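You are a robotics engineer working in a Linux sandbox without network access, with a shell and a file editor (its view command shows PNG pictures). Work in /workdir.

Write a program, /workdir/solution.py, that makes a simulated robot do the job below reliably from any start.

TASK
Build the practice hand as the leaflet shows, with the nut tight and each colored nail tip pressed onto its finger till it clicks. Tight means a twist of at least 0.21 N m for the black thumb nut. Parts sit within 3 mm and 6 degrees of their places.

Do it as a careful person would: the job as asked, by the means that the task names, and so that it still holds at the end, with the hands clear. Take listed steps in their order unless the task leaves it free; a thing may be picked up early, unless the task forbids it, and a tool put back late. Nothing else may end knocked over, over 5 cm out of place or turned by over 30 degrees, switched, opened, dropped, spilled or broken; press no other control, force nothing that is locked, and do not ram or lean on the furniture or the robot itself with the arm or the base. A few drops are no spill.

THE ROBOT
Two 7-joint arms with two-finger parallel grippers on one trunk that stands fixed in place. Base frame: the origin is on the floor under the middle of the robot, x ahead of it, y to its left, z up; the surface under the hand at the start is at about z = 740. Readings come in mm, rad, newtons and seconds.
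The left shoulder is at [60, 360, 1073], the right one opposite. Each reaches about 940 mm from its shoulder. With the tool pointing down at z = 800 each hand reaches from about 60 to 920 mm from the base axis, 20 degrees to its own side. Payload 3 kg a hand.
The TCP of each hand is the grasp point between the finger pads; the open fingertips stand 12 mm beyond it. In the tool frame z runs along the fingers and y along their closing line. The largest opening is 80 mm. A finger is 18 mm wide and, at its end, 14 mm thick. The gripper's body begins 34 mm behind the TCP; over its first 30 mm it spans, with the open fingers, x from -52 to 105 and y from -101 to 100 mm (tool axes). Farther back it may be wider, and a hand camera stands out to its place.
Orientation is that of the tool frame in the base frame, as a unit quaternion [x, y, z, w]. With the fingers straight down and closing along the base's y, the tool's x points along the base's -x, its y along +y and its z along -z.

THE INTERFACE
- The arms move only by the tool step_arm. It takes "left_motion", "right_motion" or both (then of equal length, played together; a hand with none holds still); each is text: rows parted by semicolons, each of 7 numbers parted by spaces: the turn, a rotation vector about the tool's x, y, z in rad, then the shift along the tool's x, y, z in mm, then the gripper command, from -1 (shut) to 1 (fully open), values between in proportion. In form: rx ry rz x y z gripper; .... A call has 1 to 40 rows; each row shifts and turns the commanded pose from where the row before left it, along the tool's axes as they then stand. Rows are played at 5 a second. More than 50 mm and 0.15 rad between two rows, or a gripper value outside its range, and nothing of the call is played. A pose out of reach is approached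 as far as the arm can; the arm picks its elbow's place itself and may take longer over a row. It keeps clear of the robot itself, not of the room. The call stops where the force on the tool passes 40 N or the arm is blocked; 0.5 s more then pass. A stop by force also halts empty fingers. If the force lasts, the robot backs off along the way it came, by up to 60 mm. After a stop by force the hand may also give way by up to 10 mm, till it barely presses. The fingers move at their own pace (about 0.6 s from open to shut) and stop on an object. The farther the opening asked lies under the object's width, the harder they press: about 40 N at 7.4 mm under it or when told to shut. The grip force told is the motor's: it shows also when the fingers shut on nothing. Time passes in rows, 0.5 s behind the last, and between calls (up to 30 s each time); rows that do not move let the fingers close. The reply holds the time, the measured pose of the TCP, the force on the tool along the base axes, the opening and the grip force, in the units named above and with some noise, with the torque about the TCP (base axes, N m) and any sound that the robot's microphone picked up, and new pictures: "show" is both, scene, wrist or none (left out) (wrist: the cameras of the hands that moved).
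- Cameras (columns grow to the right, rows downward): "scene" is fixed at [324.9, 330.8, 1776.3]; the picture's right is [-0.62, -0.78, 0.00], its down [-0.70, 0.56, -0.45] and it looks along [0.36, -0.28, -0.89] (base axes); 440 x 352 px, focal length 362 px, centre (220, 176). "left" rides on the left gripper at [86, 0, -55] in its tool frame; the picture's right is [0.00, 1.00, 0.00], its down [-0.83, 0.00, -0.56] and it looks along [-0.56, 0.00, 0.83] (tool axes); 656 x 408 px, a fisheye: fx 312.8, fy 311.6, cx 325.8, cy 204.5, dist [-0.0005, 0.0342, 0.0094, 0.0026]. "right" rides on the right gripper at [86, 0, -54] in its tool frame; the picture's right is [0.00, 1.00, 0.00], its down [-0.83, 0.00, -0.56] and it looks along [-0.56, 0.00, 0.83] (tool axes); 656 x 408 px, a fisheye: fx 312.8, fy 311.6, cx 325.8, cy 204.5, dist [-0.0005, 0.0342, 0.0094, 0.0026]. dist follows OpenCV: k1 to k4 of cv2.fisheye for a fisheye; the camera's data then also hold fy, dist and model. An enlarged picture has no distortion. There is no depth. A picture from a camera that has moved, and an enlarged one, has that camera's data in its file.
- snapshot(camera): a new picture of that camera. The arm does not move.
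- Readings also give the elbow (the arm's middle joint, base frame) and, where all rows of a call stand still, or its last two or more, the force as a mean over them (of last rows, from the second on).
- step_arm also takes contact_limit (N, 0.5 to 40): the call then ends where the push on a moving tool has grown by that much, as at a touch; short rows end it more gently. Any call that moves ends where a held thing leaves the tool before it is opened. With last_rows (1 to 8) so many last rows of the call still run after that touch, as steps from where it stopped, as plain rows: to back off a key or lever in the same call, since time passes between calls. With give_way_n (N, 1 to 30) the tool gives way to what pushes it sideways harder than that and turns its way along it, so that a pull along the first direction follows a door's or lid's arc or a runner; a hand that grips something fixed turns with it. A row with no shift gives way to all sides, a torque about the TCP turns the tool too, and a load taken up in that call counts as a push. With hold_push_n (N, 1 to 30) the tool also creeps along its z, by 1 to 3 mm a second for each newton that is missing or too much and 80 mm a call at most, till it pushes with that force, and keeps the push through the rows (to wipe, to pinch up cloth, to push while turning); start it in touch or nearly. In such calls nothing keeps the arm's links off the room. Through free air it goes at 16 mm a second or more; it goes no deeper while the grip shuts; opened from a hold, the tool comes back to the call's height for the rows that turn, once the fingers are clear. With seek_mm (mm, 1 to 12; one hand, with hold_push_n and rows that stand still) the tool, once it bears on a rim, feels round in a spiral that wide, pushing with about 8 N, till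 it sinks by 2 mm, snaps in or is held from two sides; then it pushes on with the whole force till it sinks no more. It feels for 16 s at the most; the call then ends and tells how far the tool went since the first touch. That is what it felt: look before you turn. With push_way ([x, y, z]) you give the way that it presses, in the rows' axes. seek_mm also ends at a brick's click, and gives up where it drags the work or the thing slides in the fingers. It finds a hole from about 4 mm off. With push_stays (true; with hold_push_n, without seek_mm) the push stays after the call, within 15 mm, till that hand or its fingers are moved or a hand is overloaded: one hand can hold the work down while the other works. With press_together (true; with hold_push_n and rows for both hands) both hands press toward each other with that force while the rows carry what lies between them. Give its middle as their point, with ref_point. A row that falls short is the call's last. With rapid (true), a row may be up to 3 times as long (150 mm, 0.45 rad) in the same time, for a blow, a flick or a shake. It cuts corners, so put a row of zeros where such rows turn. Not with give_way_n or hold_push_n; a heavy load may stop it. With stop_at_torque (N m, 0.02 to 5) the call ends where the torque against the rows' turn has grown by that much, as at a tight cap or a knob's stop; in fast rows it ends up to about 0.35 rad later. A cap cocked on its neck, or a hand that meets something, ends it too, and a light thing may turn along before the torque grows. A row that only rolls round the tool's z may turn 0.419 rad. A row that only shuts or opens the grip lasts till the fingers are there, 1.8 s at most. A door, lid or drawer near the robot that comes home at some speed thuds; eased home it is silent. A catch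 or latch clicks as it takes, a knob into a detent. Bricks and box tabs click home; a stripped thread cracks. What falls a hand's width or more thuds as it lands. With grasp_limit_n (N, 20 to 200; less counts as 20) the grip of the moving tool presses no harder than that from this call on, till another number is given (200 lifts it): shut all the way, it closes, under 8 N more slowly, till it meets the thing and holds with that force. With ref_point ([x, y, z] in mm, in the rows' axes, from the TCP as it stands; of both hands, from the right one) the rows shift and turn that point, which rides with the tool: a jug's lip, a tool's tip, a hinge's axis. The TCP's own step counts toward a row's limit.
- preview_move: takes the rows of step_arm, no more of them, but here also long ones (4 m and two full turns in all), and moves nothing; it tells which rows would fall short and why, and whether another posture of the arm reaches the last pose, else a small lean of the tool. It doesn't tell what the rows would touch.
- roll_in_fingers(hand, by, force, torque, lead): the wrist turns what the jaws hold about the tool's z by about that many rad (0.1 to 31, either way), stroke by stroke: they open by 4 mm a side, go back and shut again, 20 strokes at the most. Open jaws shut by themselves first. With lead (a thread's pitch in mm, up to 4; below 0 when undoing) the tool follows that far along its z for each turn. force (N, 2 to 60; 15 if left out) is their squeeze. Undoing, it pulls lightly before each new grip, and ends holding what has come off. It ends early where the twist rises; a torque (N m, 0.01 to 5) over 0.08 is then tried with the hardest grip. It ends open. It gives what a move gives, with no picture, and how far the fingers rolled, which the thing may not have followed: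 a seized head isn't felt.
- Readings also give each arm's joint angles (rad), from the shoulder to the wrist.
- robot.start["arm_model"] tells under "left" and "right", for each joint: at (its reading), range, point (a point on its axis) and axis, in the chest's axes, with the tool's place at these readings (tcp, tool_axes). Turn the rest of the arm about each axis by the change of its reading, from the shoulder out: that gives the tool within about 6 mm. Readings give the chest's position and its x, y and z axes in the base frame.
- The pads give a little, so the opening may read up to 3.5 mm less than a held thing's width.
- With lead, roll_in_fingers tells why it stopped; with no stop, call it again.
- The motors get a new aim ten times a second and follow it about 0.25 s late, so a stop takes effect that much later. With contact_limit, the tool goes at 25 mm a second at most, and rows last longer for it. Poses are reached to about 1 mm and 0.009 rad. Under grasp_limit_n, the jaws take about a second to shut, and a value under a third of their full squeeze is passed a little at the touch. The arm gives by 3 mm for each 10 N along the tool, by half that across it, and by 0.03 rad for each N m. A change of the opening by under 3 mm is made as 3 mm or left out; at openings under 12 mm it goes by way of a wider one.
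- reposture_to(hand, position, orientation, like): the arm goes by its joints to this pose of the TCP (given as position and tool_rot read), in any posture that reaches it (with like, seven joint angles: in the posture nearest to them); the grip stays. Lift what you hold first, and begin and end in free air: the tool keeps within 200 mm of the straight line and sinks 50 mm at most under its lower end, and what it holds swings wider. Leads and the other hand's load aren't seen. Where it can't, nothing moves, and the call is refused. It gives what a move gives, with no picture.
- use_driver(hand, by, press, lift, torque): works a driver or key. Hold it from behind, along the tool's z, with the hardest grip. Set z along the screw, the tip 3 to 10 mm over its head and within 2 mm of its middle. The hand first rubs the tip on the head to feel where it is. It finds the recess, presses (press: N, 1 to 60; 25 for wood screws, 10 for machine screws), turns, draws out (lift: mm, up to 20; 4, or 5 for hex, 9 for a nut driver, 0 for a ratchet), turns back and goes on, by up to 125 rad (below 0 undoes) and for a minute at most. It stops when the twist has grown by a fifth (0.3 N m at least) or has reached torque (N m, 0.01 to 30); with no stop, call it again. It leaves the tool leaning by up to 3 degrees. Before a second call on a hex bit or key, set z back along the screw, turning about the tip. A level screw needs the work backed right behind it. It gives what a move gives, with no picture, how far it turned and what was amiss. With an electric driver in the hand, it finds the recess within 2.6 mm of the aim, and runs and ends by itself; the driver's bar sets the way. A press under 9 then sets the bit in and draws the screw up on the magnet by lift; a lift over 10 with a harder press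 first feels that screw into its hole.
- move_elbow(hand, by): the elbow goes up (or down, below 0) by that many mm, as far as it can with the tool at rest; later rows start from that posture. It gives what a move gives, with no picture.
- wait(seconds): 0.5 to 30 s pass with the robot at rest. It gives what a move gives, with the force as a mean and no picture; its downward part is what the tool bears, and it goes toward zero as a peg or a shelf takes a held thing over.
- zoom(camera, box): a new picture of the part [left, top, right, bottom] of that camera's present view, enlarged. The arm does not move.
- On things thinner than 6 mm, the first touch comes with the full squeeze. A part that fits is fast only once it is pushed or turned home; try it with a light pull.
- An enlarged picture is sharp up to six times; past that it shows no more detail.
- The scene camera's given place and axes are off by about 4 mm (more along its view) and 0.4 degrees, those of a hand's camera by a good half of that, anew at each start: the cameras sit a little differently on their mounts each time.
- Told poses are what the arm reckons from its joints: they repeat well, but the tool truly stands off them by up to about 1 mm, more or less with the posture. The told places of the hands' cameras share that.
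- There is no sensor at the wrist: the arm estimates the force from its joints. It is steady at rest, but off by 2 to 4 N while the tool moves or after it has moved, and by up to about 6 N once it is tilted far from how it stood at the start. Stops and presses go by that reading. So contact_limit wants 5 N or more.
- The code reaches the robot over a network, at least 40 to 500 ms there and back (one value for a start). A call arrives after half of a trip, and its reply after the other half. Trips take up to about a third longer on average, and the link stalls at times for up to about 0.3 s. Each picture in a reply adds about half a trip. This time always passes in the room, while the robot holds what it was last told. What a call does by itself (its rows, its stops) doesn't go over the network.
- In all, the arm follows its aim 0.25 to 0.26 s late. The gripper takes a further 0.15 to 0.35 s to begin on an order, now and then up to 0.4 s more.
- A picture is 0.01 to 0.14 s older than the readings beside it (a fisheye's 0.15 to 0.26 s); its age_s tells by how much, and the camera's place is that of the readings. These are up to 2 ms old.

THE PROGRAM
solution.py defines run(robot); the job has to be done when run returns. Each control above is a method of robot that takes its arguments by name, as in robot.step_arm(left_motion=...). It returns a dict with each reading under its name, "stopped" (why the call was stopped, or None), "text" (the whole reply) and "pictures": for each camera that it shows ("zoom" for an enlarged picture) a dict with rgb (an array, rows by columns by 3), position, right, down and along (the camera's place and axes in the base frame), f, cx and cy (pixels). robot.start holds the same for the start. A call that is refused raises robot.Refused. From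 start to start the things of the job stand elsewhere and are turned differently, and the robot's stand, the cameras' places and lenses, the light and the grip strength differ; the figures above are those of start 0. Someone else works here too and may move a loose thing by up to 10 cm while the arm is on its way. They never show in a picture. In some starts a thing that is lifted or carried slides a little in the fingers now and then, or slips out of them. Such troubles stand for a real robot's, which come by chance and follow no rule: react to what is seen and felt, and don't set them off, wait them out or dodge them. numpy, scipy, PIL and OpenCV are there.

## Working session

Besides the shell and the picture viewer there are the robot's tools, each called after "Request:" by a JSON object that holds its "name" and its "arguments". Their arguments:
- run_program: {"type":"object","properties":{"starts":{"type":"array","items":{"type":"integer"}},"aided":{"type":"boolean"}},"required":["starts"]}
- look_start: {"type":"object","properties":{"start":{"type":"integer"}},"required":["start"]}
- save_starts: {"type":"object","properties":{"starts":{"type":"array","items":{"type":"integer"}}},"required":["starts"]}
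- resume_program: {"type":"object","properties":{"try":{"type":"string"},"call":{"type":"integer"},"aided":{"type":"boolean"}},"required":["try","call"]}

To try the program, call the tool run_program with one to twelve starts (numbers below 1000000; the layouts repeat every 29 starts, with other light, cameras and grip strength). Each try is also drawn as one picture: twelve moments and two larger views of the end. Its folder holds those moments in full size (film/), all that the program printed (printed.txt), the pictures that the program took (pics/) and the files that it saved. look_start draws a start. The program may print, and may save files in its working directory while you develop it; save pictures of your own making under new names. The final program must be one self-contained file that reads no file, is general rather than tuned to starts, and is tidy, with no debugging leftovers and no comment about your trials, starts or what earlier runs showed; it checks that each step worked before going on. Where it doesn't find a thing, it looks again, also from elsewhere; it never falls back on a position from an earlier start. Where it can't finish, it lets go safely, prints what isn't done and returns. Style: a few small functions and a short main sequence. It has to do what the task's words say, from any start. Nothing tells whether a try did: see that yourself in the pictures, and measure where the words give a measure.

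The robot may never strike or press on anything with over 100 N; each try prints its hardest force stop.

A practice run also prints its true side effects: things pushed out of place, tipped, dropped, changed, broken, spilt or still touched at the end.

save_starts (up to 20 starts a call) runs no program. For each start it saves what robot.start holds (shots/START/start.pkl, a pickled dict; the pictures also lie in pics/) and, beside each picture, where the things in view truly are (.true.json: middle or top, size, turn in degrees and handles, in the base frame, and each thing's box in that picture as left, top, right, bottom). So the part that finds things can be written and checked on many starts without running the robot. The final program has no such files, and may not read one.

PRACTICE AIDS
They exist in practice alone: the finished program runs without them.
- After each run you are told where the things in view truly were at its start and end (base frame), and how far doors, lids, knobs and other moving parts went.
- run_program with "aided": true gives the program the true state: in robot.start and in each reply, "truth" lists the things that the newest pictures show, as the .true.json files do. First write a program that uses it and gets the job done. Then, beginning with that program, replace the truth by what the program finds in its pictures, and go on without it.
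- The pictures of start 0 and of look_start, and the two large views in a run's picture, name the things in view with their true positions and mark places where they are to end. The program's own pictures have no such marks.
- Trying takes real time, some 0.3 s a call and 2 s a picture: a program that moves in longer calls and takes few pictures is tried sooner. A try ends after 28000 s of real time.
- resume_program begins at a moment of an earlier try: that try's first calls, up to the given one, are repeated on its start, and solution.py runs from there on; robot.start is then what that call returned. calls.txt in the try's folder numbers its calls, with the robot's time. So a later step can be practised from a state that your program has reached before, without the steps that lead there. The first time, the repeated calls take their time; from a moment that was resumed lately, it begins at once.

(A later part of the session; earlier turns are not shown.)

```bash
cd /workdir; cat src/h_build.py src/i_main.py src/x_hooks.py src/y_*.py; cat mk.sh mkfinal.sh lg.sh after.sh ed.py dev.py vv.py
```

```text
# ---------------------------------------------------------------- building parts in

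def measure(bench, arm, name):
    """Finds the part in the jaws and its seat in one picture, so that the arm's own errors cancel."""
    view, jaws = arm.zoom(), arm.jaws()
    part = Body(SHAPES[name], view.gripper @ arm.held.pose)
    bench.anchor(view, [jaws, part])
    base = base_of(name)
    if base != 'stand':
        bench.placed[base].doubt = (1, 1, .2, .05, .05, 1)
        locate(view, [bench.placed[base], part, jaws, *bench.known(base)])
    if name in NAILS:
        view = arm.zoom(np.vstack([outline(part), apply(seat(bench, name), part.shape.cloud)]))
        bench.placed[base].doubt = (.5, .5, .1, .05, .05, .2)
        locate(view, [bench.placed[base], part, jaws, *bench.known(base)])
    return hold_in_view(bench, arm, name, view)


def line_up(bench, arm, name):
    """Brings the part near its seat and tells where the gripper has to go from there."""
    ahead, height = HANDLING[name].hover
    hover = raised(seated_gripper(bench, arm, name, arm.held.pose), height) @ frame(ahead)
    if norm(arm.pose[:2, 3] - hover[:2, 3]) > 10:
        bench.travel(arm, hover)
    else:
        arm.move(hover, step=10)
    measure(bench, arm, name)
    goal = seated_gripper(bench, arm, name, arm.held.pose)
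    if goal[2, 2] < np.cos(np.radians(24)):
        raise Lost('it has turned in the jaws')
    return goal


def wiggle_in(arm, rim, radius):
    """Sinks past a rim on a star of short strokes, which makes up for the errors of eye and arm."""
    arm.move(raised(rim, 3), step=5, onward=True, contact_limit=9)
    if arm.pose[2, 3] < rim[2, 3] + 5:
        points = [frame(*apply(frame(rz=160 * k), (radius, 0, -.5 - k / 6))) @ rim for k in range(10)]
        arm.move(*points, raised(rim, -2), step=.7 * radius, onward=True)


def click_on(arm):
    """Presses the nail tip in the jaws down, and tells whether it has clicked."""
    for force in (13, 18, 22):
        if not arm.heard:
            arm.play([[0] * 6] * 10, hold_push_n=force)
    return bool(arm.heard)


def lower(bench, arm, name):
    """Lowers the part in the jaws onto its pins or into its slot."""
    how = HANDLING[name]
    for _ in range(1 if name in NAILS else 3):
        goal, radius = line_up(bench, arm, name), (1.4, 1.9, 2.4)[bench.misses[name] % 3]
        arm.move(raised(goal, how.hover[1]), step=10)
        arm.heard = ''
        for rim in how.rims:
            wiggle_in(arm, raised(goal, rim), radius)
            log('circled',vector(inv(goal)@arm.pose),arm.read('force')) #D
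        arm.move(raised(goal, -1), step=2, onward=True, contact_limit=7)
        log('lower',name,radius,'left',vector(inv(goal)@arm.pose),'held',vector(arm.held.pose)) #D
        if name in NAILS:
            if click_on(arm):
                return
        else:
            part = measure(bench, arm, name)
            off = vector(inv(seat(bench, name)) @ part.pose)
            log('off',off) #D
            if off[2] < (9 if name == 'nut' else 2):
                return
        bench.misses[name] += 1
        arm.move(raised(arm.pose, how.hover[1] - (arm.pose[2, 3] - goal[2, 3])), step=4)
    raise Lost('it does not go in')


def twist(arm, by, torque):
    """Turns the nut by so many rad at most, and tells whether it has taken this torque in N m."""
    arm.reply = arm.robot.roll_in_fingers(hand=arm.side, by=by, force=15, torque=torque, lead=1.25)
    log('rolled',torque,arm.reply.get('fingers rolled'),arm.reply['stopped']) #D
    return 'torque asked' in (arm.reply['stopped'] or '')


def square_up(bench, arm):
    """Sets the jaws upright round the nut if they lean or have wandered off the stud."""
    x, y, z = (seat(bench, 'nut') @ grip_on('nut', 0))[:3, 3]
    upright = frame(x, y, np.clip(arm.pose[2, 3], z, z + 8), rz=heading(arm.pose))
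    log('square',vector(inv(upright)@arm.pose)) #D
    if norm(vector(inv(upright) @ arm.pose)) > 3.5:
        arm.set_jaws(50)
        arm.move(upright, step=3, contact_limit=9)


def tighten(bench, arm):
    """Spins the nut down and pulls it tight, less hard if the jaws slide; tells whether it is as tight as asked."""
    arm.held = None
    for _ in range(7):
        square_up(bench, arm)
        if twist(arm, 25, .15) and any(twist(arm, 1, torque) for torque in (.3, .27, .24)):
            return True
    return False


def check(bench, arm, name):
    """Makes sure that the part has stayed in its seat."""
    arm.opening = 60
    arm.move(raised(arm.pose, 10))
    view, jaws = arm.zoom(), arm.jaws()
    bench.anchor(view, [jaws, Body(SHAPES[name], seat(bench, name))])
    part = Body(SHAPES[name], seat(bench, name), (1, 1, 1, 1, 1, 2))
    locate(view, [part, jaws, *bench.known()])
    off = vector(inv(seat(bench, name)) @ part.pose)
    log(name,'OFF',off,'sup %.2f'%part.support); truth(name,part.pose) #D
    if part.support < .5 or norm(off[:3]) > 3 or off[2] > 2.2:
        raise Failed('it is not down on the cover') if name == 'nut' else Lost('it has not stayed in its seat', part.pose)
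    bench.placed[name] = part


def build_in(bench, name):
    """Takes one part from where it lies to its seat."""
    arm = pick(bench, name)
    lower(bench, arm, name)
    loose = name == 'nut' and not tighten(bench, arm)
    arm.let_go()
    if loose:
        raise Failed('it does not get tight')
    check(bench, arm, name)


def fetch_out(bench, name):
    """Moves a part that lies close behind the stand, while there is nothing on that to hinder the gripper."""
    for guess in bench.guesses[name][:1]:
        x, y, _ = apply(inv(bench.placed['stand'].pose) @ guess, SHAPES[name].middle)
        if x > 62 and abs(y) < 120:
            part = bench.find(name)
            transfer(bench, name, part, obstacles(bench, part))


# ---------------------------------------------------------------- the job

def insist(step, bench, name):
    """Does a step with a part, and starts it over whenever the part gets lost on the way."""
    log('=====',step.__name__,name) #D
    _TAG[0]=name #D
    for _ in range(12):
        try:
            for arm in bench.arms:
                if arm.held:
                    set_aside(bench, arm, name)
            return step(bench, name)
        except Lost as trouble:
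            reason, *whereabouts = trouble.args
            print(f'{name}: {reason}; looking for it again')
            log('LOST',name,reason) #D
            bench.guesses[name][:0] = whereabouts
            bench.upset.add(name)
    raise Failed('it gets lost again and again')


def prepare(bench):
    """Finds what lies where and how the cameras sit, and clears the gap behind the stand."""
    if not any(bench.survey(shift) for shift in OUTLOOKS):
        raise Failed('the stand or the leaflet is nowhere to be seen')
    for arm in reversed(bench.arms):
        if not any(bench.calibrate(arm, turn) for turn in (0, 25, -20)):
            raise Failed(f'the {arm.side} camera does not make out the stand')
    dump(bench,'cal') #D
    for name in PARTS[:-len(NAILS)]:
        with suppress(Failed):
            insist(fetch_out, bench, name)


def withdraw(bench):
    """Lays down whatever is still in the jaws and takes both arms away."""
    for arm in bench.arms:
        if arm.held:
            with suppress(Failed, Lost):
                set_aside(bench, arm, next(name for name in PARTS if SHAPES[name] is arm.held.shape))
    for arm in bench.arms:
        bench.park(arm)


def run(robot):
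    bench = Bench(robot)
    try:
        prepare(bench)
        for name in PARTS:
            insist(build_in, bench, name)
            dump(bench,name) #D
        print('The hand is built.')
    except (Failed, Lost, robot.Refused) as trouble:
        log('EXC',tb()) #D
        print('Not done:', ', '.join(name for name in PARTS if name not in bench.placed), '-', trouble.args[0])
    finally:
        _end(bench) #D
        withdraw(bench)


# ======== dev hooks
import sys, pickle, time, traceback
np.set_printoptions(precision=2,suppress=True,linewidth=220)
_LOG=open('log.txt','a'); _N=[0,0]; _TAG=['']
def log(*a): print('[%d]'%_N[1],*a,file=_LOG,flush=True)
def _name(b): return next((k for k,s in SHAPES.items() if s is b.shape),'jaws' if b.shape.lines else 'mount')
_locate=locate
def note(view,bodies,before=None):
    if not hasattr(view,'n'):
        _N[0]+=1; view.n=_N[0]; view.fits=[]; p=view.picture
        cv2.imwrite('v%03d.png'%view.n,np.asarray(p['rgb'])[:,:,::-1])
    view.fits.append([(_name(b),p0,b.pose,b.doubt,b.support,abs(b.shape.lines[0][0,1])*2-19.2 if _name(b)=='jaws' else 0) for b,p0 in zip(bodies,before or [b.pose for b in bodies])])
    pickle.dump(dict(pic={k:v for k,v in view.picture.items() if k!='rgb'},gripper=view.gripper,mount=view.mount.pose,fits=view.fits,tag=_TAG[0]),open('v%03d.pkl'%view.n,'wb'))
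_Q=[0]
def locate(view,bodies):
    before=[b.pose for b in bodies]; _locate(view,bodies); note(view,bodies,before)
    if not _Q[0]:
      for b,p0 in zip(bodies,before):
        if any(b.doubt): log('  fit v%d'%view.n,_name(b),'moved',vector(inv(p0)@b.pose),'at',vector(b.pose),'sup %.2f'%b.support)
_best_fit=best_fit
def best_fit(view,shape,poses,doubt,others):
    _Q[0]=1; b=_best_fit(view,shape,poses,doubt,others); _Q[0]=0
    if b: note(view,[b,*others]); log('  best v%d'%view.n,_name(b),'of',len(poses),'at',vector(b.pose),'sup %.2f'%b.support)
    return b
_TR={}
_TN={'palm':'practice hand palm','cover':'practice hand cover','nut':'black thumb nut','thumb':'practice thumb',**{k:'practice %s finger'%k for k in('index','middle','ring','little')},**{c:c+' nail tip' for c in NAILS}}
def truth(name,pose):
    t=_TR.get(_TN[name])
    if t:
        s=SHAPES[name]; V=np.vstack(s.solids+s.blocks); c=apply(pose,(V.min(0)+V.max(0))/2)
        log('   TRUTH',name,'mine-true',c-t['centre'],'yaw %.1f'%wrap(heading(pose)-t['yaw']-90),'tilt',t['tilt'],'true',t['centre'],t['yaw'],t['foot_top_z'])
class Spy:
    def __init__(s,r): s.r=r; s.start=r.start; s.Refused=r.Refused
    def __getattr__(s,k):
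        def f(**kw):
            out=getattr(s.r,k)(**kw); _N[1]+=1
            for t in out.get('truth') or []: _TR[t['name']]=t
            h='left' if 'left_motion' in kw or kw.get('hand')=='left' else 'right'
            if k in('step_arm','roll_in_fingers'):
                extra={a:b for a,b in out.items() if not a.startswith(('left','right','chest','pictures','text','time_s','stopped','stops so','truth'))}
                opt={a:b for a,b in kw.items() if 'motion' not in a}
                if out['stopped'] or opt or extra or 'sound' in out['text'] or 'heard' in out['text']: log('   ',k,h,opt,'t',out['time_s'],out[h+'_position'],'F',out[h+'_force'],'w',out[h+'_width'],'STOP',out['stopped'],extra)
                s.last=out
            with open('texts.txt','a') as t: print('[%d]'%_N[1],k,{a:str(b)[:60] for a,b in kw.items()},'\n',out.get('text','') if k!='zoom' else '',file=t)
            return out
        return f
def dump(bench,tag):
    pickle.dump(dict(table=bench.table,placed={k:b.pose for k,b in bench.placed.items()},guesses=bench.guesses,clutter=bench.clutter,arms=[(a.mount.pose,a.opening,a.held and (_name(a.held),a.held.pose)) for a in bench.arms]),open('state_%s.pkl'%tag,'wb')); log('STATE',tag)
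def restore(bench,f):
    s=pickle.load(open(f,'rb')); bench.table=s['table']; bench.placed={k:Body(SHAPES[k],p) for k,p in s['placed'].items()}; bench.guesses=s['guesses']; bench.clutter=s['clutter']
    for a,(m,o,h) in zip(bench.arms,s['arms']): a.mount.pose=m; a.opening=o; a.held=h and Body(SHAPES[h[0]],h[1])
def resumed(robot,state,start):
    spy=Spy(robot); s0=pickle.load(open('/workdir/shots/%d/start.pkl'%start,'rb')); spy.start={**s0,**{k:v for k,v in robot.start.items() if k not in('pictures','arm_model')}}
    bench=Bench(spy); restore(bench,'/workdir/runs/'+state); return spy,bench
def save(view,tag):
    _TAG[0]=tag; view.n=_N[0]=_N[0]+1; p=view.picture
    cv2.imwrite('v%03d.png'%view.n,np.asarray(p['rgb'])[:,:,::-1])
    pickle.dump(dict(pic={k:v for k,v in p.items() if k!='rgb'},gripper=view.gripper,mount=view.mount.pose,fits=[[]],tag=tag),open('v%03d.pkl'%view.n,'wb')); view.fits=[]
def tb():
    e=sys.exc_info(); return repr(e[1])[:120]+' @ '+' > '.join('%s:%d'%(f.name,f.lineno) for f in traceback.extract_tb(e[2]))
SEED=1; RANGE=(5,110); CHANCE=lambda n: .6 if n in NAILS else .35
_run2=run
def run(robot):
    bench=Bench(Spy(robot))
    try:
        prepare(bench)
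        for name in PARTS:
            try: insist(build_in,bench,name); dump(bench,name)
            except Failed:
                log('EXC',tb()); print('FAILED',name,tb())
                if name not in NAILS: break
    finally: withdraw(bench)
# dev only: lets parts fall on purpose, to practise the recovery
_line_up=line_up; _RNG=[None]; _CUT=[None]; _LEFT={}; _move=Arm.move
def line_up(bench,arm,name):
    if _RNG[0] is None:
        _RNG[0]=np.random.default_rng(SEED+int(abs(arm.robot.start['left_position'][0]+arm.robot.start['right_position'][1])*10))
        _LEFT.update({n:int(_RNG[0].random()<CHANCE(n)) for n in PARTS})
    if _LEFT.get(name,0)>0: _LEFT[name]-=1; _CUT[0]=(name,_RNG[0].uniform(*RANGE))
    try: return _line_up(bench,arm,name)
    finally: _CUT[0]=None
def _cut_move(arm,*poses,**kw):
    if _CUT[0] and arm.held and len(poses)>4:
        (name,far),_CUT[0]=_CUT[0],None
        fine=[poses[0]]+list(arm.path(poses[0],[arm.stop(p) for p in poses[1:]],4))
        ok=[k for k,p in enumerate(fine) if norm((p-fine[-1])[:2,3])>far]
        if ok:
            n=max(k for k,p in enumerate(poses) if k==0 or norm((p-fine[-1])[:2,3])>far)
            _move(arm,*poses[:n+1],fine[ok[-1]],**kw); log('INJECT',name,'far %.0f'%far,vector(arm.pose@arm.held.pose))
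            arm.opening=min(80,arm.read('width')+25); _move(arm,*fine[ok[-1]+1:ok[-1]+5],step=4)
    return _move(arm,*poses,**kw)
Arm.move=_cut_move
_run=run
def _end(bench):
    if 'pink' in bench.placed: log('DONE')
def run(robot):
    try: _run(Spy(robot))
    except Exception: log('CRASH',tb()); raise
#!/bin/bash
# mk.sh [extra files]: build solution.py
cat src/[a-w]_*.py "$@" > solution.py; python3 -c "import ast;ast.parse(open('solution.py').read())"
#!/bin/bash
cat src/[a-w]_*.py | grep -v ' #D$' > solution.py; python3 -c "import ast;ast.parse(open('solution.py').read())"; python3 -m pyflakes solution.py 2>/dev/null; wc -l solution.py
#!/bin/bash
# lg.sh run [from]: compact log
sed -e 's/stopped in row \([0-9]*\) ([a-z]* hand): /r\1 /' -e 's/; the commanded pose.*//' -e 's/the force on the tool changed by as much as was asked/contact/' -e 's/(the readings are from after the stop)//' -e 's/  */ /g' -e "s/{'contact_limit': \([0-9]*\)}/cl\1/" -e 's/step_arm //' runs/$1/log.txt | tail -n +${2:-1} | cut -c1-220
#!/bin/bash
# after.sh run pattern n : log after the last match
n=$(grep -n "$2" runs/$1/log.txt | tail -1 | cut -d: -f1); ./lg.sh $1 $n | head -${3:-40} | cut -c1-180
def sub(f,a,b):
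    s=open(f).read(); assert s.count(a)==1,(f,a,s.count(a)); open(f,'w').write(s.replace(a,b))
def between(f,a,b,new):
    s=open(f).read(); i=s.index(a); j=s.index(b,i); open(f,'w').write(s[:i]+new+s[j:])
A,B,C,D,E,F,G,H=['src/%s.py'%n for n in 'a_base b_shapes c_fit d_spot e_arm f_bench g_pick h_build'.split()]
import glob,pickle,json,time,sys,os
for f in sorted(glob.glob('/workdir/src/[a-w]_*.py')): exec(compile(open(f).read(),f,'exec'))
np.set_printoptions(precision=2,suppress=True,linewidth=200)
def log(*a): pass
def truth(*a): pass
def ld(f): return pickle.load(open(f,'rb'))
def mk(f,mount=None):
    p=ld(f); v=View(p,p['pose'][:3,3] if 'pose' in p else p['tcp'],mount or Body(None,CAMERA.copy())); v.name=f; return v
def draw(v,bodies,marks=False):
    im=np.ascontiguousarray(np.asarray(v.picture['rgb'])[:,:,::-1]).copy()
    for b in bodies:
        if not (b.shape.lines or b.shape.solids): continue
        for u in v.pixels(apply(b.pose,edges(v,b,bodies)[0])): cv2.circle(im,(int(u[0]*16),int(u[1]*16)),14,(0,255,0) if any(b.doubt) else (255,255,0),-1,cv2.LINE_AA,4)
    im=im[::-1,::-1].copy(); cv2.putText(im,getattr(v,'name','')[-30:]+' '+' '.join('%.2f'%b.support for b in bodies if any(b.doubt)),(3,14),0,.55,(0,255,255),1); return im
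def show(ims,cols=3,f='v/m.png',s=1):
    H=max(i.shape[0] for i in ims);W=max(i.shape[1] for i in ims)
    M=np.zeros((H*((len(ims)+cols-1)//cols),W*cols,3),np.uint8)
    for k,i in enumerate(ims): M[k//cols*H:k//cols*H+i.shape[0],k%cols*W:k%cols*W+i.shape[1]]=i
    cv2.imwrite(f,cv2.resize(M,None,fx=s,fy=s,interpolation=cv2.INTER_AREA))
TN={'palm':'practice hand palm','cover':'practice hand cover','nut':'black thumb nut','thumb':'practice thumb',**{k:'practice %s finger'%k for k in('index','middle','ring','little')},**{c:c+' nail tip' for c in NAILS}}
def true_pose(T,n):
    t=T[TN[n]]; c=t['centre']; yaw=t['yaw']+90; s=SHAPES[n]; V=np.vstack(s.solids+s.blocks); m=(V.min(0)+V.max(0))/2
    return frame(c[0],c[1],758 if n in NAILS else 740,rz=yaw)@frame(-m[0],-m[1])
def jawmount(d,s):
    v=mk(d+'/jawz_%s.pkl'%s); b=Body(jaws_shape(v.picture['width']),v.gripper.copy(),(3,3,3,.01,.01,.01)); locate(v,[b]); return Body(None,inv(b.pose)@v.gripper@CAMERA)
def pic(f,mount=None):
    """View from a run's pics/NNN_x.png"""
    p=json.load(open(f[:-4]+'.json')); p['rgb']=cv2.imread(f)[:,:,::-1]
    cam=np.eye(4); cam[:3,:3]=Rotation.from_matrix(np.column_stack([p[a] for a in('right','down','along')])).as_matrix(); cam[:3,3]=p['position']
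    v=View(p,(cam@inv(CAMERA))[:3,3],Body(None,CAMERA.copy() if mount is None else mount)); v.name=f; return v
def bench_from(f,start=5):
    s=ld(f)
    class R: pass
    R.start=ld('shots/%d/start.pkl'%start)
    b=Bench(R); b.table=s['table']; b.placed={k:Body(SHAPES[k],p) for k,p in s['placed'].items()}; b.guesses=s['guesses']; b.clutter=s['clutter']
    for a,(m,o,h) in zip(b.arms,s['arms']): a.mount.pose=m; a.opening=o; a.held=h and Body(SHAPES[h[0]],h[1])
    return b
def vload(d,n,k=-1,before=False):
    s=ld('%s/v%03d.pkl'%(d,n)); p=dict(s['pic']); p['rgb']=cv2.imread('%s/v%03d.png'%(d,n))[:,:,::-1]
    v=View(p,s['gripper'][:3,3],Body(Shape(),s['mount'])); v.name='%s v%d %s'%(d[-12:],n,s['tag'])
    bs=[]
    for nm,p0,p1,db,sup,op in s['fits'][k]:
        b=Body(jaws_shape(op) if nm=='jaws' else SHAPES[nm],p0 if before else p1,db,sup); b.name=nm; bs.append(b)
    return v,bs
from dev import *
d='runs/'+sys.argv[1]; ns=[int(a) for a in sys.argv[2:] if a.isdigit()]
ims=[]
for n in ns:
    v,bs=vload(d,n); ims.append(draw(v,[] if 'raw' in sys.argv else bs))
show(ims,min(3,len(ns)) if len(ns)!=4 else 2,s=1 if len(ns)<3 or len(ns)==4 else .75)
```

```bash
cd /workdir; ls runs | tail -30; grep -n "=====\|INJECT\|LOST\|EXC\|EXAMINE\|TRANSFER\|DRAG" runs/030_start2/log.txt | cut -c1-200 | tail -50
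```

```text
026_start18
026_start4
026_start8
026_start9
027_start8
028_start0
028_start1
028_start11
028_start13
028_start15
028_start16
028_start17
028_start18
028_start19
028_start2
028_start6
028_start7
029_start19
030_start0
030_start10
030_start12
030_start14
030_start19
030_start2
030_start3
030_start4
030_start6
030_start7
030_start8
030_start9
29:[13] ===== build_in palm
57:[40] ===== build_in index
83:[63] ===== build_in thumb
89:[74] INJECT thumb far 42 [696.98  38.1  794.79   0.12  -0.24 -49.8 ]
90:[75] LOST thumb it slipped out of the jaws
141:[85] EXAMINE thumb [ 672.8    77.94  770.56 -122.96   97.82  -31.36] sup 0.69 0.80
143:[85] TRANSFER thumb left roll -150 grip [-43.9   -3.42   5.   138.43   0.     0.  ] there [ 0.42 -1.04  4.87 -0.    0.    0.  ] open 33
174:[105] EXAMINE thumb [665.29 196.89 748.1  -64.7   73.29 -61.66] sup 0.79 0.92
176:[105] TRANSFER thumb left roll -91 grip [-30.    -5.06   9.8   79.41   0.     0.  ] there [-0.58 -0.82  3.87  0.   -0.   -0.  ] open 32
178:[107] LOST thumb it has been moved
197:[114] EXAMINE thumb [663.87 197.21 749.58 -67.29  72.4  -71.93] sup 0.89 0.89
199:[114] TRANSFER thumb left roll -90 grip [-30.    -5.04   9.91  78.14   0.     0.  ] there [-0.02 -1.04  4.89  0.   -0.   -0.  ] open 32
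228:[133] EXAMINE thumb [664.8  198.08 745.5  -45.16  45.45 -81.55] sup 0.90 0.90
230:[133] TRANSFER thumb left roll -58 grip [-30.    -3.71  12.42  46.14   0.     0.  ] there [-0.01 -1.04  4.89 -0.   -0.   -0.  ] open 34
260:[152] EXAMINE thumb [672.16 196.91 740.27  -0.    -0.   -89.74] sup 0.93 0.98
286:[170] ===== build_in little
314:[193] ===== build_in ring
342:[216] ===== build_in middle
344:[220] TRANSFER middle right roll 0 grip [-70.   0.  14.   0.   0.   0.] there [ 0. -0.  0.  0.  0.  0.] open 29
357:[242] INJECT middle far 94 [603.51  -2.34 793.29  -0.11   0.    -4.24]
358:[243] LOST middle it slipped out of the jaws
379:[252] EXAMINE middle [605.32  -2.26 759.16  -0.6  -13.77  -7.66] sup 0.94 0.97
405:[270] ===== build_in cover
411:[281] INJECT cover far 41 [676.15  45.89 816.28  -0.33   0.01   8.37]
412:[282] LOST cover it slipped out of the jaws
435:[334] EXAMINE cover [741.47   8.66 773.3    0.     0.     0.21] sup 0.57 0.64
449:[344] LOST cover it has turned in the jaws
467:[380] EXAMINE cover [530.31  47.41 740.28  -0.     0.    26.62] sup 0.87 0.88
469:[380] TRANSFER cover left roll 0 grip [33.  0. 13.  0.  0.  0.] there [  0.   0.   0.  -0.   0. -12.] open 74
482:[398] EXAMINE cover [463.74  67.99 740.28  -0.     0.    31.17] sup 0.86 0.86
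507:[418] LOST cover it has not stayed in its seat
514:[426] EXAMINE cover [739.08   8.77 764.38   3.54   2.92   0.01] sup 0.64 0.87
539:[446] LOST cover it has not stayed in its seat
570:[493] EXAMINE cover [ 669.13 -189.09  749.19    0.      0.      0.16] sup 0.65 0.67
603:[511] LOST cover it has turned in the jaws
616:[525] EXAMINE cover [435.57  64.39 751.39   4.54   2.51  32.49] sup 0.63 0.54
619:[527] LOST cover it has been moved
628:[536] EXAMINE cover [434.65  64.63 752.5    4.44   2.4   32.56] sup 0.63 0.54
631:[538] LOST cover it has been moved
640:[547] EXAMINE cover [434.68  64.88 752.63   4.46   2.37  32.55] sup 0.64 0.58
643:[549] LOST cover it has been moved
652:[558] EXAMINE cover [435.72  64.1  751.06   4.4    2.37  32.55] sup 0.62 0.56
655:[560] LOST cover it has been moved
664:[569] EXAMINE cover [434.47  64.58 753.18   4.4    2.31  32.57] sup 0.64 0.55
667:[571] LOST cover it has been moved
676:[580] EXAMINE cover [434.73  64.54 752.44   4.48   2.38  32.56] sup 0.63 0.55
679:[582] LOST cover it has been moved
688:[591] EXAMINE cover [434.51  64.54 752.64   4.44   2.34  32.55] sup 0.62 0.56
691:[593] LOST cover it has been moved
692:[593] EXC Failed('it gets lost again and again') @ run:1525 > insist:1396
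```

```bash
cd /workdir; ./lg.sh 030_start2 405 | head -60
```

```text
[270] ===== build_in cover
[273] best v76 cover of 1 at [629.81 441.19 739.99 0. -0. 113.14] sup 0.89
[275] fit v77 cover moved [-0.37 0.02 -0.27 0. -0. 0.13] at [629.94 440.85 739.72 0. -0. 113.26] sup 0.82
[277] left cl9 t 577.7 [617.1, 471.0, 754.6] F [0.9, -0.1, 1.9] w 63.8 STOP None {}
[278] fit v78 cover moved [ 0.24 0.17 0.24 0. -0. -0.25] at [629.69 441. 739.96 0. -0. 113.01] sup 0.65
[278] TRUTH cover mine-true [ 0.13 -0.32 0.46] yaw 0.0 tilt 0 true [628.0, 445.0, 746.0] 23.0 [740.0, 753.0]
[281] INJECT cover far 41 [676.15 45.89 816.28 -0.33 0.01 8.37]
[282] LOST cover it slipped out of the jaws
[287] best v79 cover of 1 at [668.41 39.13 770.53 -13.73 18.7 -86.63] sup 0.55
[287] best v79 cover of 1 at [668.74 39.32 771.06 -12.77 18.09 -86.53] sup 0.55
[288] best v80 cover of 1 at [741.12 23.46 774.49 -0.14 -10.96 132.01] sup 0.22
[288] best v80 cover of 1 at [740.97 23.55 774.62 -0.39 -11.02 131.76] sup 0.24
[289] best v81 cover of 1 at [709.37 28.12 797.73 -1.68 4.02 -10. ] sup 0.24
[289] best v81 cover of 1 at [710.98 29.3 798.55 -2.27 6.75 -11.81] sup 0.25
[291] fit v82 cover moved [-2.49 -2.44 7. 0.71 0.61 8.88] at [668.73 41.31 778.62 -10.11 18.61 -77.94] sup 0.39
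[323] best v83 cover of 1 at [731.74 28.32 776.82 -8.68 -12.43 140.78] sup 0.24
[323] best v83 cover of 1 at [732.08 28.17 776.3 -9.34 -12.03 140.63] sup 0.25
[324] best v84 cover of 1 at [681.5 53.54 776.42 -16.25 1.62 26.62] sup 0.18
[324] best v84 cover of 1 at [681.41 53.47 775.42 -20.34 5.65 21.8 ] sup 0.17
[325] best v85 cover of 1 at [668.79 22.67 767.54 4.05 -7. 86.34] sup 0.22
[325] best v85 cover of 1 at [668.24 22.76 766.41 13.12 6.77 86.25] sup 0.45
[330] best v86 cover of 1 at [741.69 8.67 773.4 -0.09 0.32 0.05] sup 0.55
[330] best v86 cover of 1 at [741.61 8.71 773.54 0.11 0.36 0.07] sup 0.57
[330] best v86 cover of 1 at [741.27 8.92 773.82 0. 0. 0.21] sup 0.57
[331] best v87 cover of 1 at [730.29 20.35 787.75 -15.01 -2.28 -7.25] sup 0.25
[331] best v87 cover of 1 at [731.72 21.5 790.08 -12.61 3.23 -9.79] sup 0.25
[332] best v88 cover of 1 at [763.02 -13.33 750.48 10.08 -9.7 -78.39] sup 0.42
[332] best v88 cover of 1 at [763.48 -11.49 748.21 3.93 -13.51 -80.73] sup 0.49
[334] fit v89 cover moved [-0.22 -0.28 1.42 -0.31 1.23 0.3 ] at [741.04 8.64 775.24 -0.32 1.23 0.51] sup 0.64
[334] gap 33.0 [-0.31 1.23 0.3 ]
[334] EXAMINE cover [741.47 8.66 773.3 0. 0. 0.21] sup 0.57 0.64
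[334] TRUTH cover mine-true [ 65.47 -37.33 -10.2 ] yaw -6.8 tilt 0 true [680.0, 46.0, 790.0] -83.0 [783.0, 796.0]
[336] fit v90 cover moved [ 2.5 0.85 1.44 -0. 0. 0.12] at [743.97 9.52 774.74 -0. 0. 0.33] sup 0.51
[338] left cl9 t 662.1 [776.1, 9.7, 787.0] F [1.1, -0.2, 2.0] w 63.6 STOP None {}
[339] fit v91 cover moved [ 2.28 0.19 -1.49 -0. 0. 0.55] at [746.25 9.72 773.24 -0. 0. 0.88] sup 0.45
[339] TRUTH cover mine-true [ 70.25 -36.22 -10.26] yaw -6.1 tilt 0 true [680.0, 46.0, 790.0] -83.0 [783.0, 796.0]
[339] correct [ 2.41 0.51 -0.8 ]
[340] left cl7 t 663.5 [778.1, 9.8, 786.4] F [0.5, 0.0, 2.1] w 63.6 STOP None {}
[344] fit v92 stand moved [ 0.31 0.26 -0.13 -0. -0. 0.05] at [741.6 9.57 761.99 -0.06 -0.05 0.02] sup 0.95
[344] best v92 cover of 3 at [688.37 8.72 816.16 -0.18 2.85 0.03] sup 0.38
[344] best v92 cover of 25 at [699.37 8.94 807.94 -0.46 -16.59 0.7 ] sup 0.42
[344] best v92 cover of 11 at [693.72 9.85 839.95 -0.38 38.81 0.03] sup 0.52
[344] measure cover slid [ 0.65 -0.64 6.09 0.15 -38.06 0.1 ] sup 0.52
[344] TRUTH cover mine-true [167.91 -40.12 96.51] yaw -27.0 tilt 0 true [533.0, 50.0, 746.0] -63.0 [740.0, 753.0]
[344] LOST cover it has turned in the jaws
[344] ASIDE cover [ 667.11 -188.28 751.27 0. 0. 0. ] roll 0 drop 11.0
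[346] left cl6 t 681.8 [700.0, -189.9, 766.5] F [-0.7, -0.7, 2.0] w 50.2 STOP r6 contact
[346] down 7.9225475418288624 gap 18.3
[354] best v93 cover of 1 at [ 671.52 -187.31 748.38 0.65 0.96 0.47] sup 0.53
[354] best v93 cover of 1 at [ 671.53 -187.31 748.39 0.62 1. 0.48] sup 0.52
[354] best v93 cover of 1 at [ 672.1 -186.94 747.05 0. 0. 0.62] sup 0.42
[355] best v94 cover of 1 at [ 636.15 -204.62 746.48 4.24 -10.03 -140.36] sup 0.15
[355] best v94 cover of 1 at [ 636.34 -203.48 747.06 4.74 -3.43 -141.64] sup 0.18
[356] best v95 cover of 1 at [ 651.57 -182.23 785.71 11.1 -3.84 98.62] sup 0.22
[356] best v95 cover of 1 at [ 651.01 -182.41 786.67 11.18 -2.43 98.36] sup 0.24
[370] best v96 cover of 1 at [ 659.88 -128.77 778.55 3.41 -7.98 93.83] sup 0.30
[370] best v96 cover of 1 at [ 661.05 -127.39 775.15 -1.31 -9.15 91.93] sup 0.29
[378] best v97 cover of 1 at [530.44 47.29 740.04 -0.45 -0.11 26.55] sup 0.86
[378] best v97 cover of 1 at [530.46 47.28 740.01 -0.47 -0.13 26.55] sup 0.87
[378] best v97 cover of 1 at [530.33 47.41 740.25 -0. 0. 26.62] sup 0.87
```

```bash
cd /workdir; for r in runs/019_* runs/020_* runs/026_* runs/028_* runs/030_*; do grep -H -B1 "slipped out" $r/log.txt | grep -v "^--" | awk -v r=$r '{print}' | sed -e 's/runs\///' -e 's/\/log.txt//' -e 's/; the commanded pose.*//' -e 's/  */ /g' | cut -c1-170; done | grep -v INJECT | head -150
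```

```text
020_start4-[130] step_arm right {} t 263.1 [645.7, -218.7, 793.4] F [0.1, -0.7, 0.5] w 0.0 STOP stopped in row 16 (right hand): the held thing left the tool
020_start4:[130] LOST ring it slipped out of the jaws
020_start4-[141] step_arm right {} t 282.1 [651.1, -224.6, 795.4] F [0.3, 0.1, -0.7] w 0.0 STOP stopped in row 4 (right hand): the held thing left the tool
020_start4:[141] LOST ring it slipped out of the jaws
020_start7-[54] step_arm right {} t 105.5 [662.9, 132.4, 798.4] F [-0.7, 1.4, -0.8] w 40.6 STOP stopped in row 4 (right hand): the held thing left the tool
020_start7:[54] LOST palm it slipped out of the jaws
020_start9-[74] step_arm right {} t 176.5 [446.5, -129.1, 794.7] F [1.4, -2.3, 3.9] w 0.0 STOP stopped in row 9 (right hand): the held thing left the tool
020_start9:[74] LOST thumb it slipped out of the jaws
020_start9-[168] step_arm right {} t 375.4 [735.9, -196.6, 806.8] F [1.8, -0.9, 1.8] w 0.0 STOP stopped in row 4 (right hand): the held thing left the tool
020_start9:[168] LOST middle it slipped out of the jaws
020_start9-[326] step_arm left {} t 868.5 [470.6, -53.7, 808.0] F [1.1, -1.0, 0.6] w 0.0 STOP stopped in row 30 (left hand): the held thing left the tool
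020_start9:[326] LOST orange it slipped out of the jaws
020_start9-[361] step_arm left {} t 951.9 [460.5, -98.4, 812.2] F [2.2, -0.8, -0.3] w 0.0 STOP stopped in row 31 (left hand): the held thing left the tool
020_start9:[361] LOST purple it slipped out of the jaws
026_start1-[115] step_arm right {} t 226.3 [611.8, -60.5, 796.2] F [-1.9, -0.6, -0.4] w 0.0 STOP stopped in row 35 (right hand): the held thing left the tool
026_start1:[115] LOST index it slipped out of the jaws
026_start12-[86] step_arm right {} t 193.8 [542.2, -52.8, 794.6] F [1.6, -1.5, 3.5] w 0.0 STOP stopped in row 27 (right hand): the held thing left the tool
026_start12:[86] LOST index it slipped out of the jaws
026_start13-[301] step_arm left {} t 954.8 [595.5, 262.4, 795.4] F [-0.7, 0.0, -1.4] w 0.0 STOP stopped in row 19 (left hand): the held thing left the tool
026_start13:[301] LOST orange it slipped out of the jaws
026_start14-[67] step_arm right {} t 148.1 [412.3, -10.9, 796.9] F [0.5, 0.1, -0.1] w 0.0 STOP stopped in row 26 (right hand): the held thing left the tool
026_start14:[67] LOST index it slipped out of the jaws
026_start16-[90] step_arm right {} t 214.7 [539.8, -170.7, 794.6] F [0.1, -1.2, 0.0] w 0.0 STOP stopped in row 9 (right hand): the held thing left the tool
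026_start16:[90] LOST thumb it slipped out of the jaws
026_start16-[165] step_arm right {} t 376.9 [528.3, -176.1, 794.2] F [0.4, -0.8, 0.2] w 0.0 STOP stopped in row 18 (right hand): the held thing left the tool
026_start16:[165] LOST ring it slipped out of the jaws
026_start16-[254] step_arm left {'contact_limit': 9} t 584.6 [730.2, -37.4, 818.4] F [4.3, 0.0, 4.4] w 0.0 STOP stopped in row 3 (left hand): the held thing left the tool
026_start16:[254] LOST cover it slipped out of the jaws
026_start16-[395] step_arm left {} t 1080.4 [672.5, 129.6, 802.9] F [0.4, -0.8, -0.9] w 0.0 STOP stopped in row 13 (left hand): the held thing left the tool
026_start16:[395] LOST teal it slipped out of the jaws
026_start17-[146] step_arm right {} t 332.5 [446.3, -79.2, 794.9] F [0.4, 0.3, -1.9] w 0.0 STOP stopped in row 40 (right hand): the held thing left the tool
026_start17:[146] LOST middle it slipped out of the jaws
026_start17-[206] step_arm left {} t 451.3 [473.5, -174.8, 781.0] F [-0.1, -0.9, 1.3] w 0.0 STOP stopped in row 9 (left hand): the held thing left the tool
026_start17:[206] LOST middle it slipped out of the jaws
026_start17-[405] step_arm left {} t 1025.1 [561.8, 181.5, 795.8] F [-0.2, -0.1, 0.3] w 0.0 STOP stopped in row 14 (left hand): the held thing left the tool
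026_start17:[405] LOST purple it slipped out of the jaws
026_start17-[473] step_arm left {} t 1158.7 [653.5, 204.9, 793.5] F [1.1, 1.4, -1.7] w 0.0 STOP stopped in row 9 (left hand): the held thing left the tool
026_start17:[473] LOST pink it slipped out of the jaws
026_start17-[622] step_arm left {} t 1454.1 [470.0, -44.6, 757.4] F [2.9, -0.3, -0.9] w 24.0 STOP stopped in row 1 (left hand): the force on the tool passed its limit at 
026_start17:[623] LOST pink it slipped out of the jaws
028_start1-[75] step_arm right {'contact_limit': 6} t 151.9 [483.9, 126.5, 770.0] F [1.0, 0.5, 1.7] w 31.6 STOP stopped in row 4 (right hand): the held thing left the too
028_start1:[75] LOST palm it slipped out of the jaws
028_start1-[215] step_arm right {} t 430.9 [709.1, -407.5, 796.1] F [0.4, -1.7, 1.3] w 0.0 STOP stopped in row 14 (right hand): the held thing left the tool
028_start1:[215] LOST middle it slipped out of the jaws
028_start1-[230] step_arm right {} t 462.1 [541.1, -151.7, 792.2] F [-1.5, -1.2, 0.1] w 0.0 STOP stopped in row 31 (right hand): the held thing left the tool
028_start1:[230] LOST middle it slipped out of the jaws
028_start1-[383] step_arm left {} t 961.6 [574.2, -5.6, 810.3] F [0.8, -0.4, -0.7] w 0.0 STOP stopped in row 25 (left hand): the held thing left the tool
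028_start1:[383] LOST orange it slipped out of the jaws
028_start13-[135] step_arm right {} t 352.5 [689.6, -229.9, 795.0] F [0.1, 0.0, -1.1] w 0.0 STOP stopped in row 3 (right hand): the held thing left the tool
028_start13:[135] LOST middle it slipped out of the jaws
028_start13-[312] step_arm left {} t 977.5 [530.1, 188.0, 803.8] F [-1.7, -1.2, -0.8] w 0.0 STOP stopped in row 23 (left hand): the held thing left the tool
028_start13:[312] LOST pink it slipped out of the jaws
028_start15-[26] step_arm right {'contact_limit': 6} t 79.9 [709.0, -239.9, 770.0] F [-0.7, -1.7, 1.0] w 0.0 STOP stopped in row 6 (right hand): the held thing left the t
028_start15:[26] LOST thumb it slipped out of the jaws
028_start16-[150] step_arm right {} t 342.7 [759.3, -262.2, 794.6] F [0.2, -0.9, -0.2] w 0.0 STOP stopped in row 7 (right hand): the held thing left the tool
028_start16:[150] LOST ring it slipped out of the jaws
028_start16-[212] step_arm right {} t 482.1 [697.4, -261.8, 793.9] F [1.2, -0.5, -0.3] w 0.0 STOP stopped in row 5 (right hand): the held thing left the tool
028_start16:[212] LOST ring it slipped out of the jaws
028_start16-[227] step_arm right {} t 511.4 [510.8, -167.8, 794.6] F [0.0, -0.4, -1.3] w 0.0 STOP stopped in row 21 (right hand): the held thing left the tool
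028_start16:[227] LOST ring it slipped out of the jaws
028_start16-[438] step_arm left {} t 1157.3 [625.8, 110.2, 799.4] F [0.5, 0.0, -1.5] w 0.0 STOP stopped in row 14 (left hand): the held thing left the tool
028_start16:[438] LOST pink it slipped out of the jaws
028_start16-[452] step_arm left {} t 1183.5 [654.0, 114.1, 761.4] F [-0.6, -0.5, -1.5] w 0.0 STOP stopped in row 3 (left hand): the held thing left the tool
028_start16:[452] LOST pink it slipped out of the jaws
028_start16-[525] step_arm left {} t 1332.0 [659.2, 111.4, 760.3] F [2.4, 1.3, 1.0] w 23.5 STOP stopped in row 1 (left hand): the force on the tool passed its limit at 40
028_start16:[526] LOST pink it slipped out of the jaws
028_start17-[103] step_arm left {} t 225.8 [449.1, -91.5, 794.6] F [-0.4, -0.7, 0.1] w 0.0 STOP stopped in row 5 (left hand): the held thing left the tool
028_start17:[103] LOST little it slipped out of the jaws
028_start17-[250] step_arm left {} t 713.3 [642.0, 313.2, 794.0] F [-0.2, 0.2, -1.8] w 0.0 STOP stopped in row 12 (left hand): the held thing left the tool
028_start17:[250] LOST red it slipped out of the jaws
028_start18-[265] step_arm left {} t 748.5 [751.4, 389.0, 797.2] F [0.2, 1.7, -1.6] w 0.0 STOP stopped in row 8 (left hand): the held thing left the tool
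028_start18:[265] LOST red it slipped out of the jaws
028_start7-[147] step_arm right {} t 332.4 [540.9, -344.1, 793.4] F [0.1, 1.4, -2.5] w 0.0 STOP stopped in row 15 (right hand): the held thing left the tool
028_start7:[147] LOST ring it slipped out of the jaws
030_start0:[25] LOST palm it slipped out of the jaws
030_start0:[87] LOST index it slipped out of the jaws
030_start0:[181] LOST little it slipped out of the jaws
030_start0:[376] LOST nut it slipped out of the jaws
030_start10:[71] LOST thumb it slipped out of the jaws
030_start10:[132] LOST ring it slipped out of the jaws
030_start10:[212] LOST middle it slipped out of the jaws
030_start10:[270] LOST cover it slipped out of the jaws
030_start10:[309] LOST nut it slipped out of the jaws
030_start10:[396] LOST teal it slipped out of the jaws
030_start10:[460] LOST purple it slipped out of the jaws
030_start12:[221] LOST nut it slipped out of the jaws
030_start12-[241] step_arm left {} t 539.6 [773.5, 40.4, 824.1] F [-0.8, 0.5, 0.5] w 0.0 STOP stopped in row 5 (left hand): the held thing left the tool
030_start12:[241] LOST nut it slipped out of the jaws
030_start14-[24] step_arm left {} t 54.1 [781.7, 157.7, 796.5] F [-0.5, -1.7, -2.2] w 0.0 STOP stopped in row 5 (left hand): the held thing left the tool
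030_start14:[24] LOST nut it slipped out of the jaws
030_start14-[140] step_arm right {} t 286.4 [606.2, -183.0, 795.9] F [1.1, 1.0, -0.7] w 0.0 STOP stopped in row 19 (right hand): the held thing left the tool
030_start14:[140] LOST little it slipped out of the jaws
030_start14-[178] step_arm right {} t 363.0 [542.0, -210.1, 796.9] F [1.1, 0.4, -1.8] w 0.0 STOP stopped in row 11 (right hand): the held thing left the tool
030_start14:[178] LOST ring it slipped out of the jaws
030_start14-[238] step_arm left {} t 491.3 [434.0, 343.5, 796.2] F [-0.3, -0.6, -0.7] w 0.0 STOP stopped in row 5 (left hand): the held thing left the tool
030_start14:[238] LOST cover it slipped out of the jaws
030_start14:[449] LOST teal it slipped out of the jaws
030_start14:[499] LOST orange it slipped out of the jaws
030_start14:[581] LOST purple it slipped out of the jaws
030_start19:[103] LOST thumb it slipped out of the jaws
030_start19:[223] LOST ring it slipped out of the jaws
030_start19:[289] LOST cover it slipped out of the jaws
030_start19:[382] LOST teal it slipped out of the jaws
030_start19:[421] LOST orange it slipped out of the jaws
030_start19:[466] LOST pink it slipped out of the jaws
030_start2:[75] LOST thumb it slipped out of the jaws
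030_start2:[243] LOST middle it slipped out of the jaws
030_start2:[282] LOST cover it slipped out of the jaws
030_start3:[148] LOST ring it slipped out of the jaws
030_start3:[186] LOST middle it slipped out of the jaws
030_start3:[231] LOST cover it slipped out of the jaws
030_start4:[169] LOST middle it slipped out of the jaws
030_start4:[302] LOST red it slipped out of the jaws
030_start4:[341] LOST teal it slipped out of the jaws
030_start4:[414] LOST orange it slipped out of the jaws
030_start4:[547] LOST pink it slipped out of the jaws
030_start6:[270] LOST red it slipped out of the jaws
030_start6:[309] LOST teal it slipped out of the jaws
030_start6-[329] step_arm left {} t 817.3 [657.4, 97.8, 797.8] F [-0.1, 1.0, 5.0] w 0.0 STOP stopped in row 21 (left hand): the held thing left the tool
030_start6:[329] LOST teal it slipped out of the jaws
030_start6-[344] step_arm left {} t 841.0 [657.9, 97.5, 816.5] F [-2.3, 0.7, 0.2] w 0.0 STOP stopped in row 3 (left hand): the held thing left the tool
030_start6:[344] LOST teal it slipped out of the jaws
030_start6:[442] LOST orange it slipped out of the jaws
030_start6:[483] LOST purple it slipped out of the jaws
030_start6:[523] LOST pink it slipped out of the jaws
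030_start7-[60] step_arm right {} t 128.9 [660.0, 134.2, 797.1] F [1.2, 0.0, -1.9] w 19.9 STOP stopped in row 4 (right hand): the held thing left the tool
030_start7:[60] LOST palm it slipped out of the jaws
030_start7:[102] LOST index it slipped out of the jaws
030_start7-[118] step_arm left {} t 271.9 [465.9, -72.9, 772.1] F [-0.1, 1.3, -0.8] w 0.0 STOP stopped in row 11 (left hand): the held thing left the tool
030_start7:[118] LOST index it slipped out of the jaws
030_start7-[193] step_arm right {} t 447.2 [658.8, -206.2, 794.3] F [0.1, -0.8, -3.2] w 0.0 STOP stopped in row 11 (right hand): the held thing left the tool
030_start7:[193] LOST little it slipped out of the jaws
030_start7-[253] step_arm right {} t 593.6 [525.2, -85.5, 807.6] F [0.2, -0.6, -1.4] w 39.2 STOP None {'heard': 'thud'}
030_start7:[253] LOST middle it slipped out of the jaws
030_start7:[388] LOST orange it slipped out of the jaws
030_start7-[463] step_arm left {} t 1279.8 [542.7, -134.4, 804.5] F [-0.4, 0.6, -1.2] w 0.0 STOP stopped in row 13 (left hand): the held thing left the tool
030_start7:[463] LOST orange it slipped out of the jaws
030_start7:[550] LOST purple it slipped out of the jaws
030_start7-[603] step_arm left {} t 1624.5 [572.0, -70.4, 818.0] F [-0.2, 0.2, -1.4] w 0.0 STOP stopped in row 35 (left hand): the held thing left the tool
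030_start7:[603] LOST pink it slipped out of the jaws
030_start8:[45] LOST palm it slipped out of the jaws
030_start9:[47] LOST palm it slipped out of the jaws
030_start9-[99] step_arm right {} t 244.1 [474.9, -61.7, 794.8] F [0.7, -0.4, 1.3] w 0.0 STOP stopped in row 40 (right hand): the held thing left the tool
030_start9:[99] LOST index it slipped out of the jaws
030_start9:[253] LOST cover it slipped out of the jaws
030_start9-[272] step_arm left {} t 643.6 [563.9, 77.7, 767.7] F [1.4, -1.1, 0.8] w 17.5 STOP stopped in row 3 (left hand): the held thing left the tool
030_start9:[272] LOST cover it slipped out of the jaws
030_start9:[341] LOST nut it slipped out of the jaws
```

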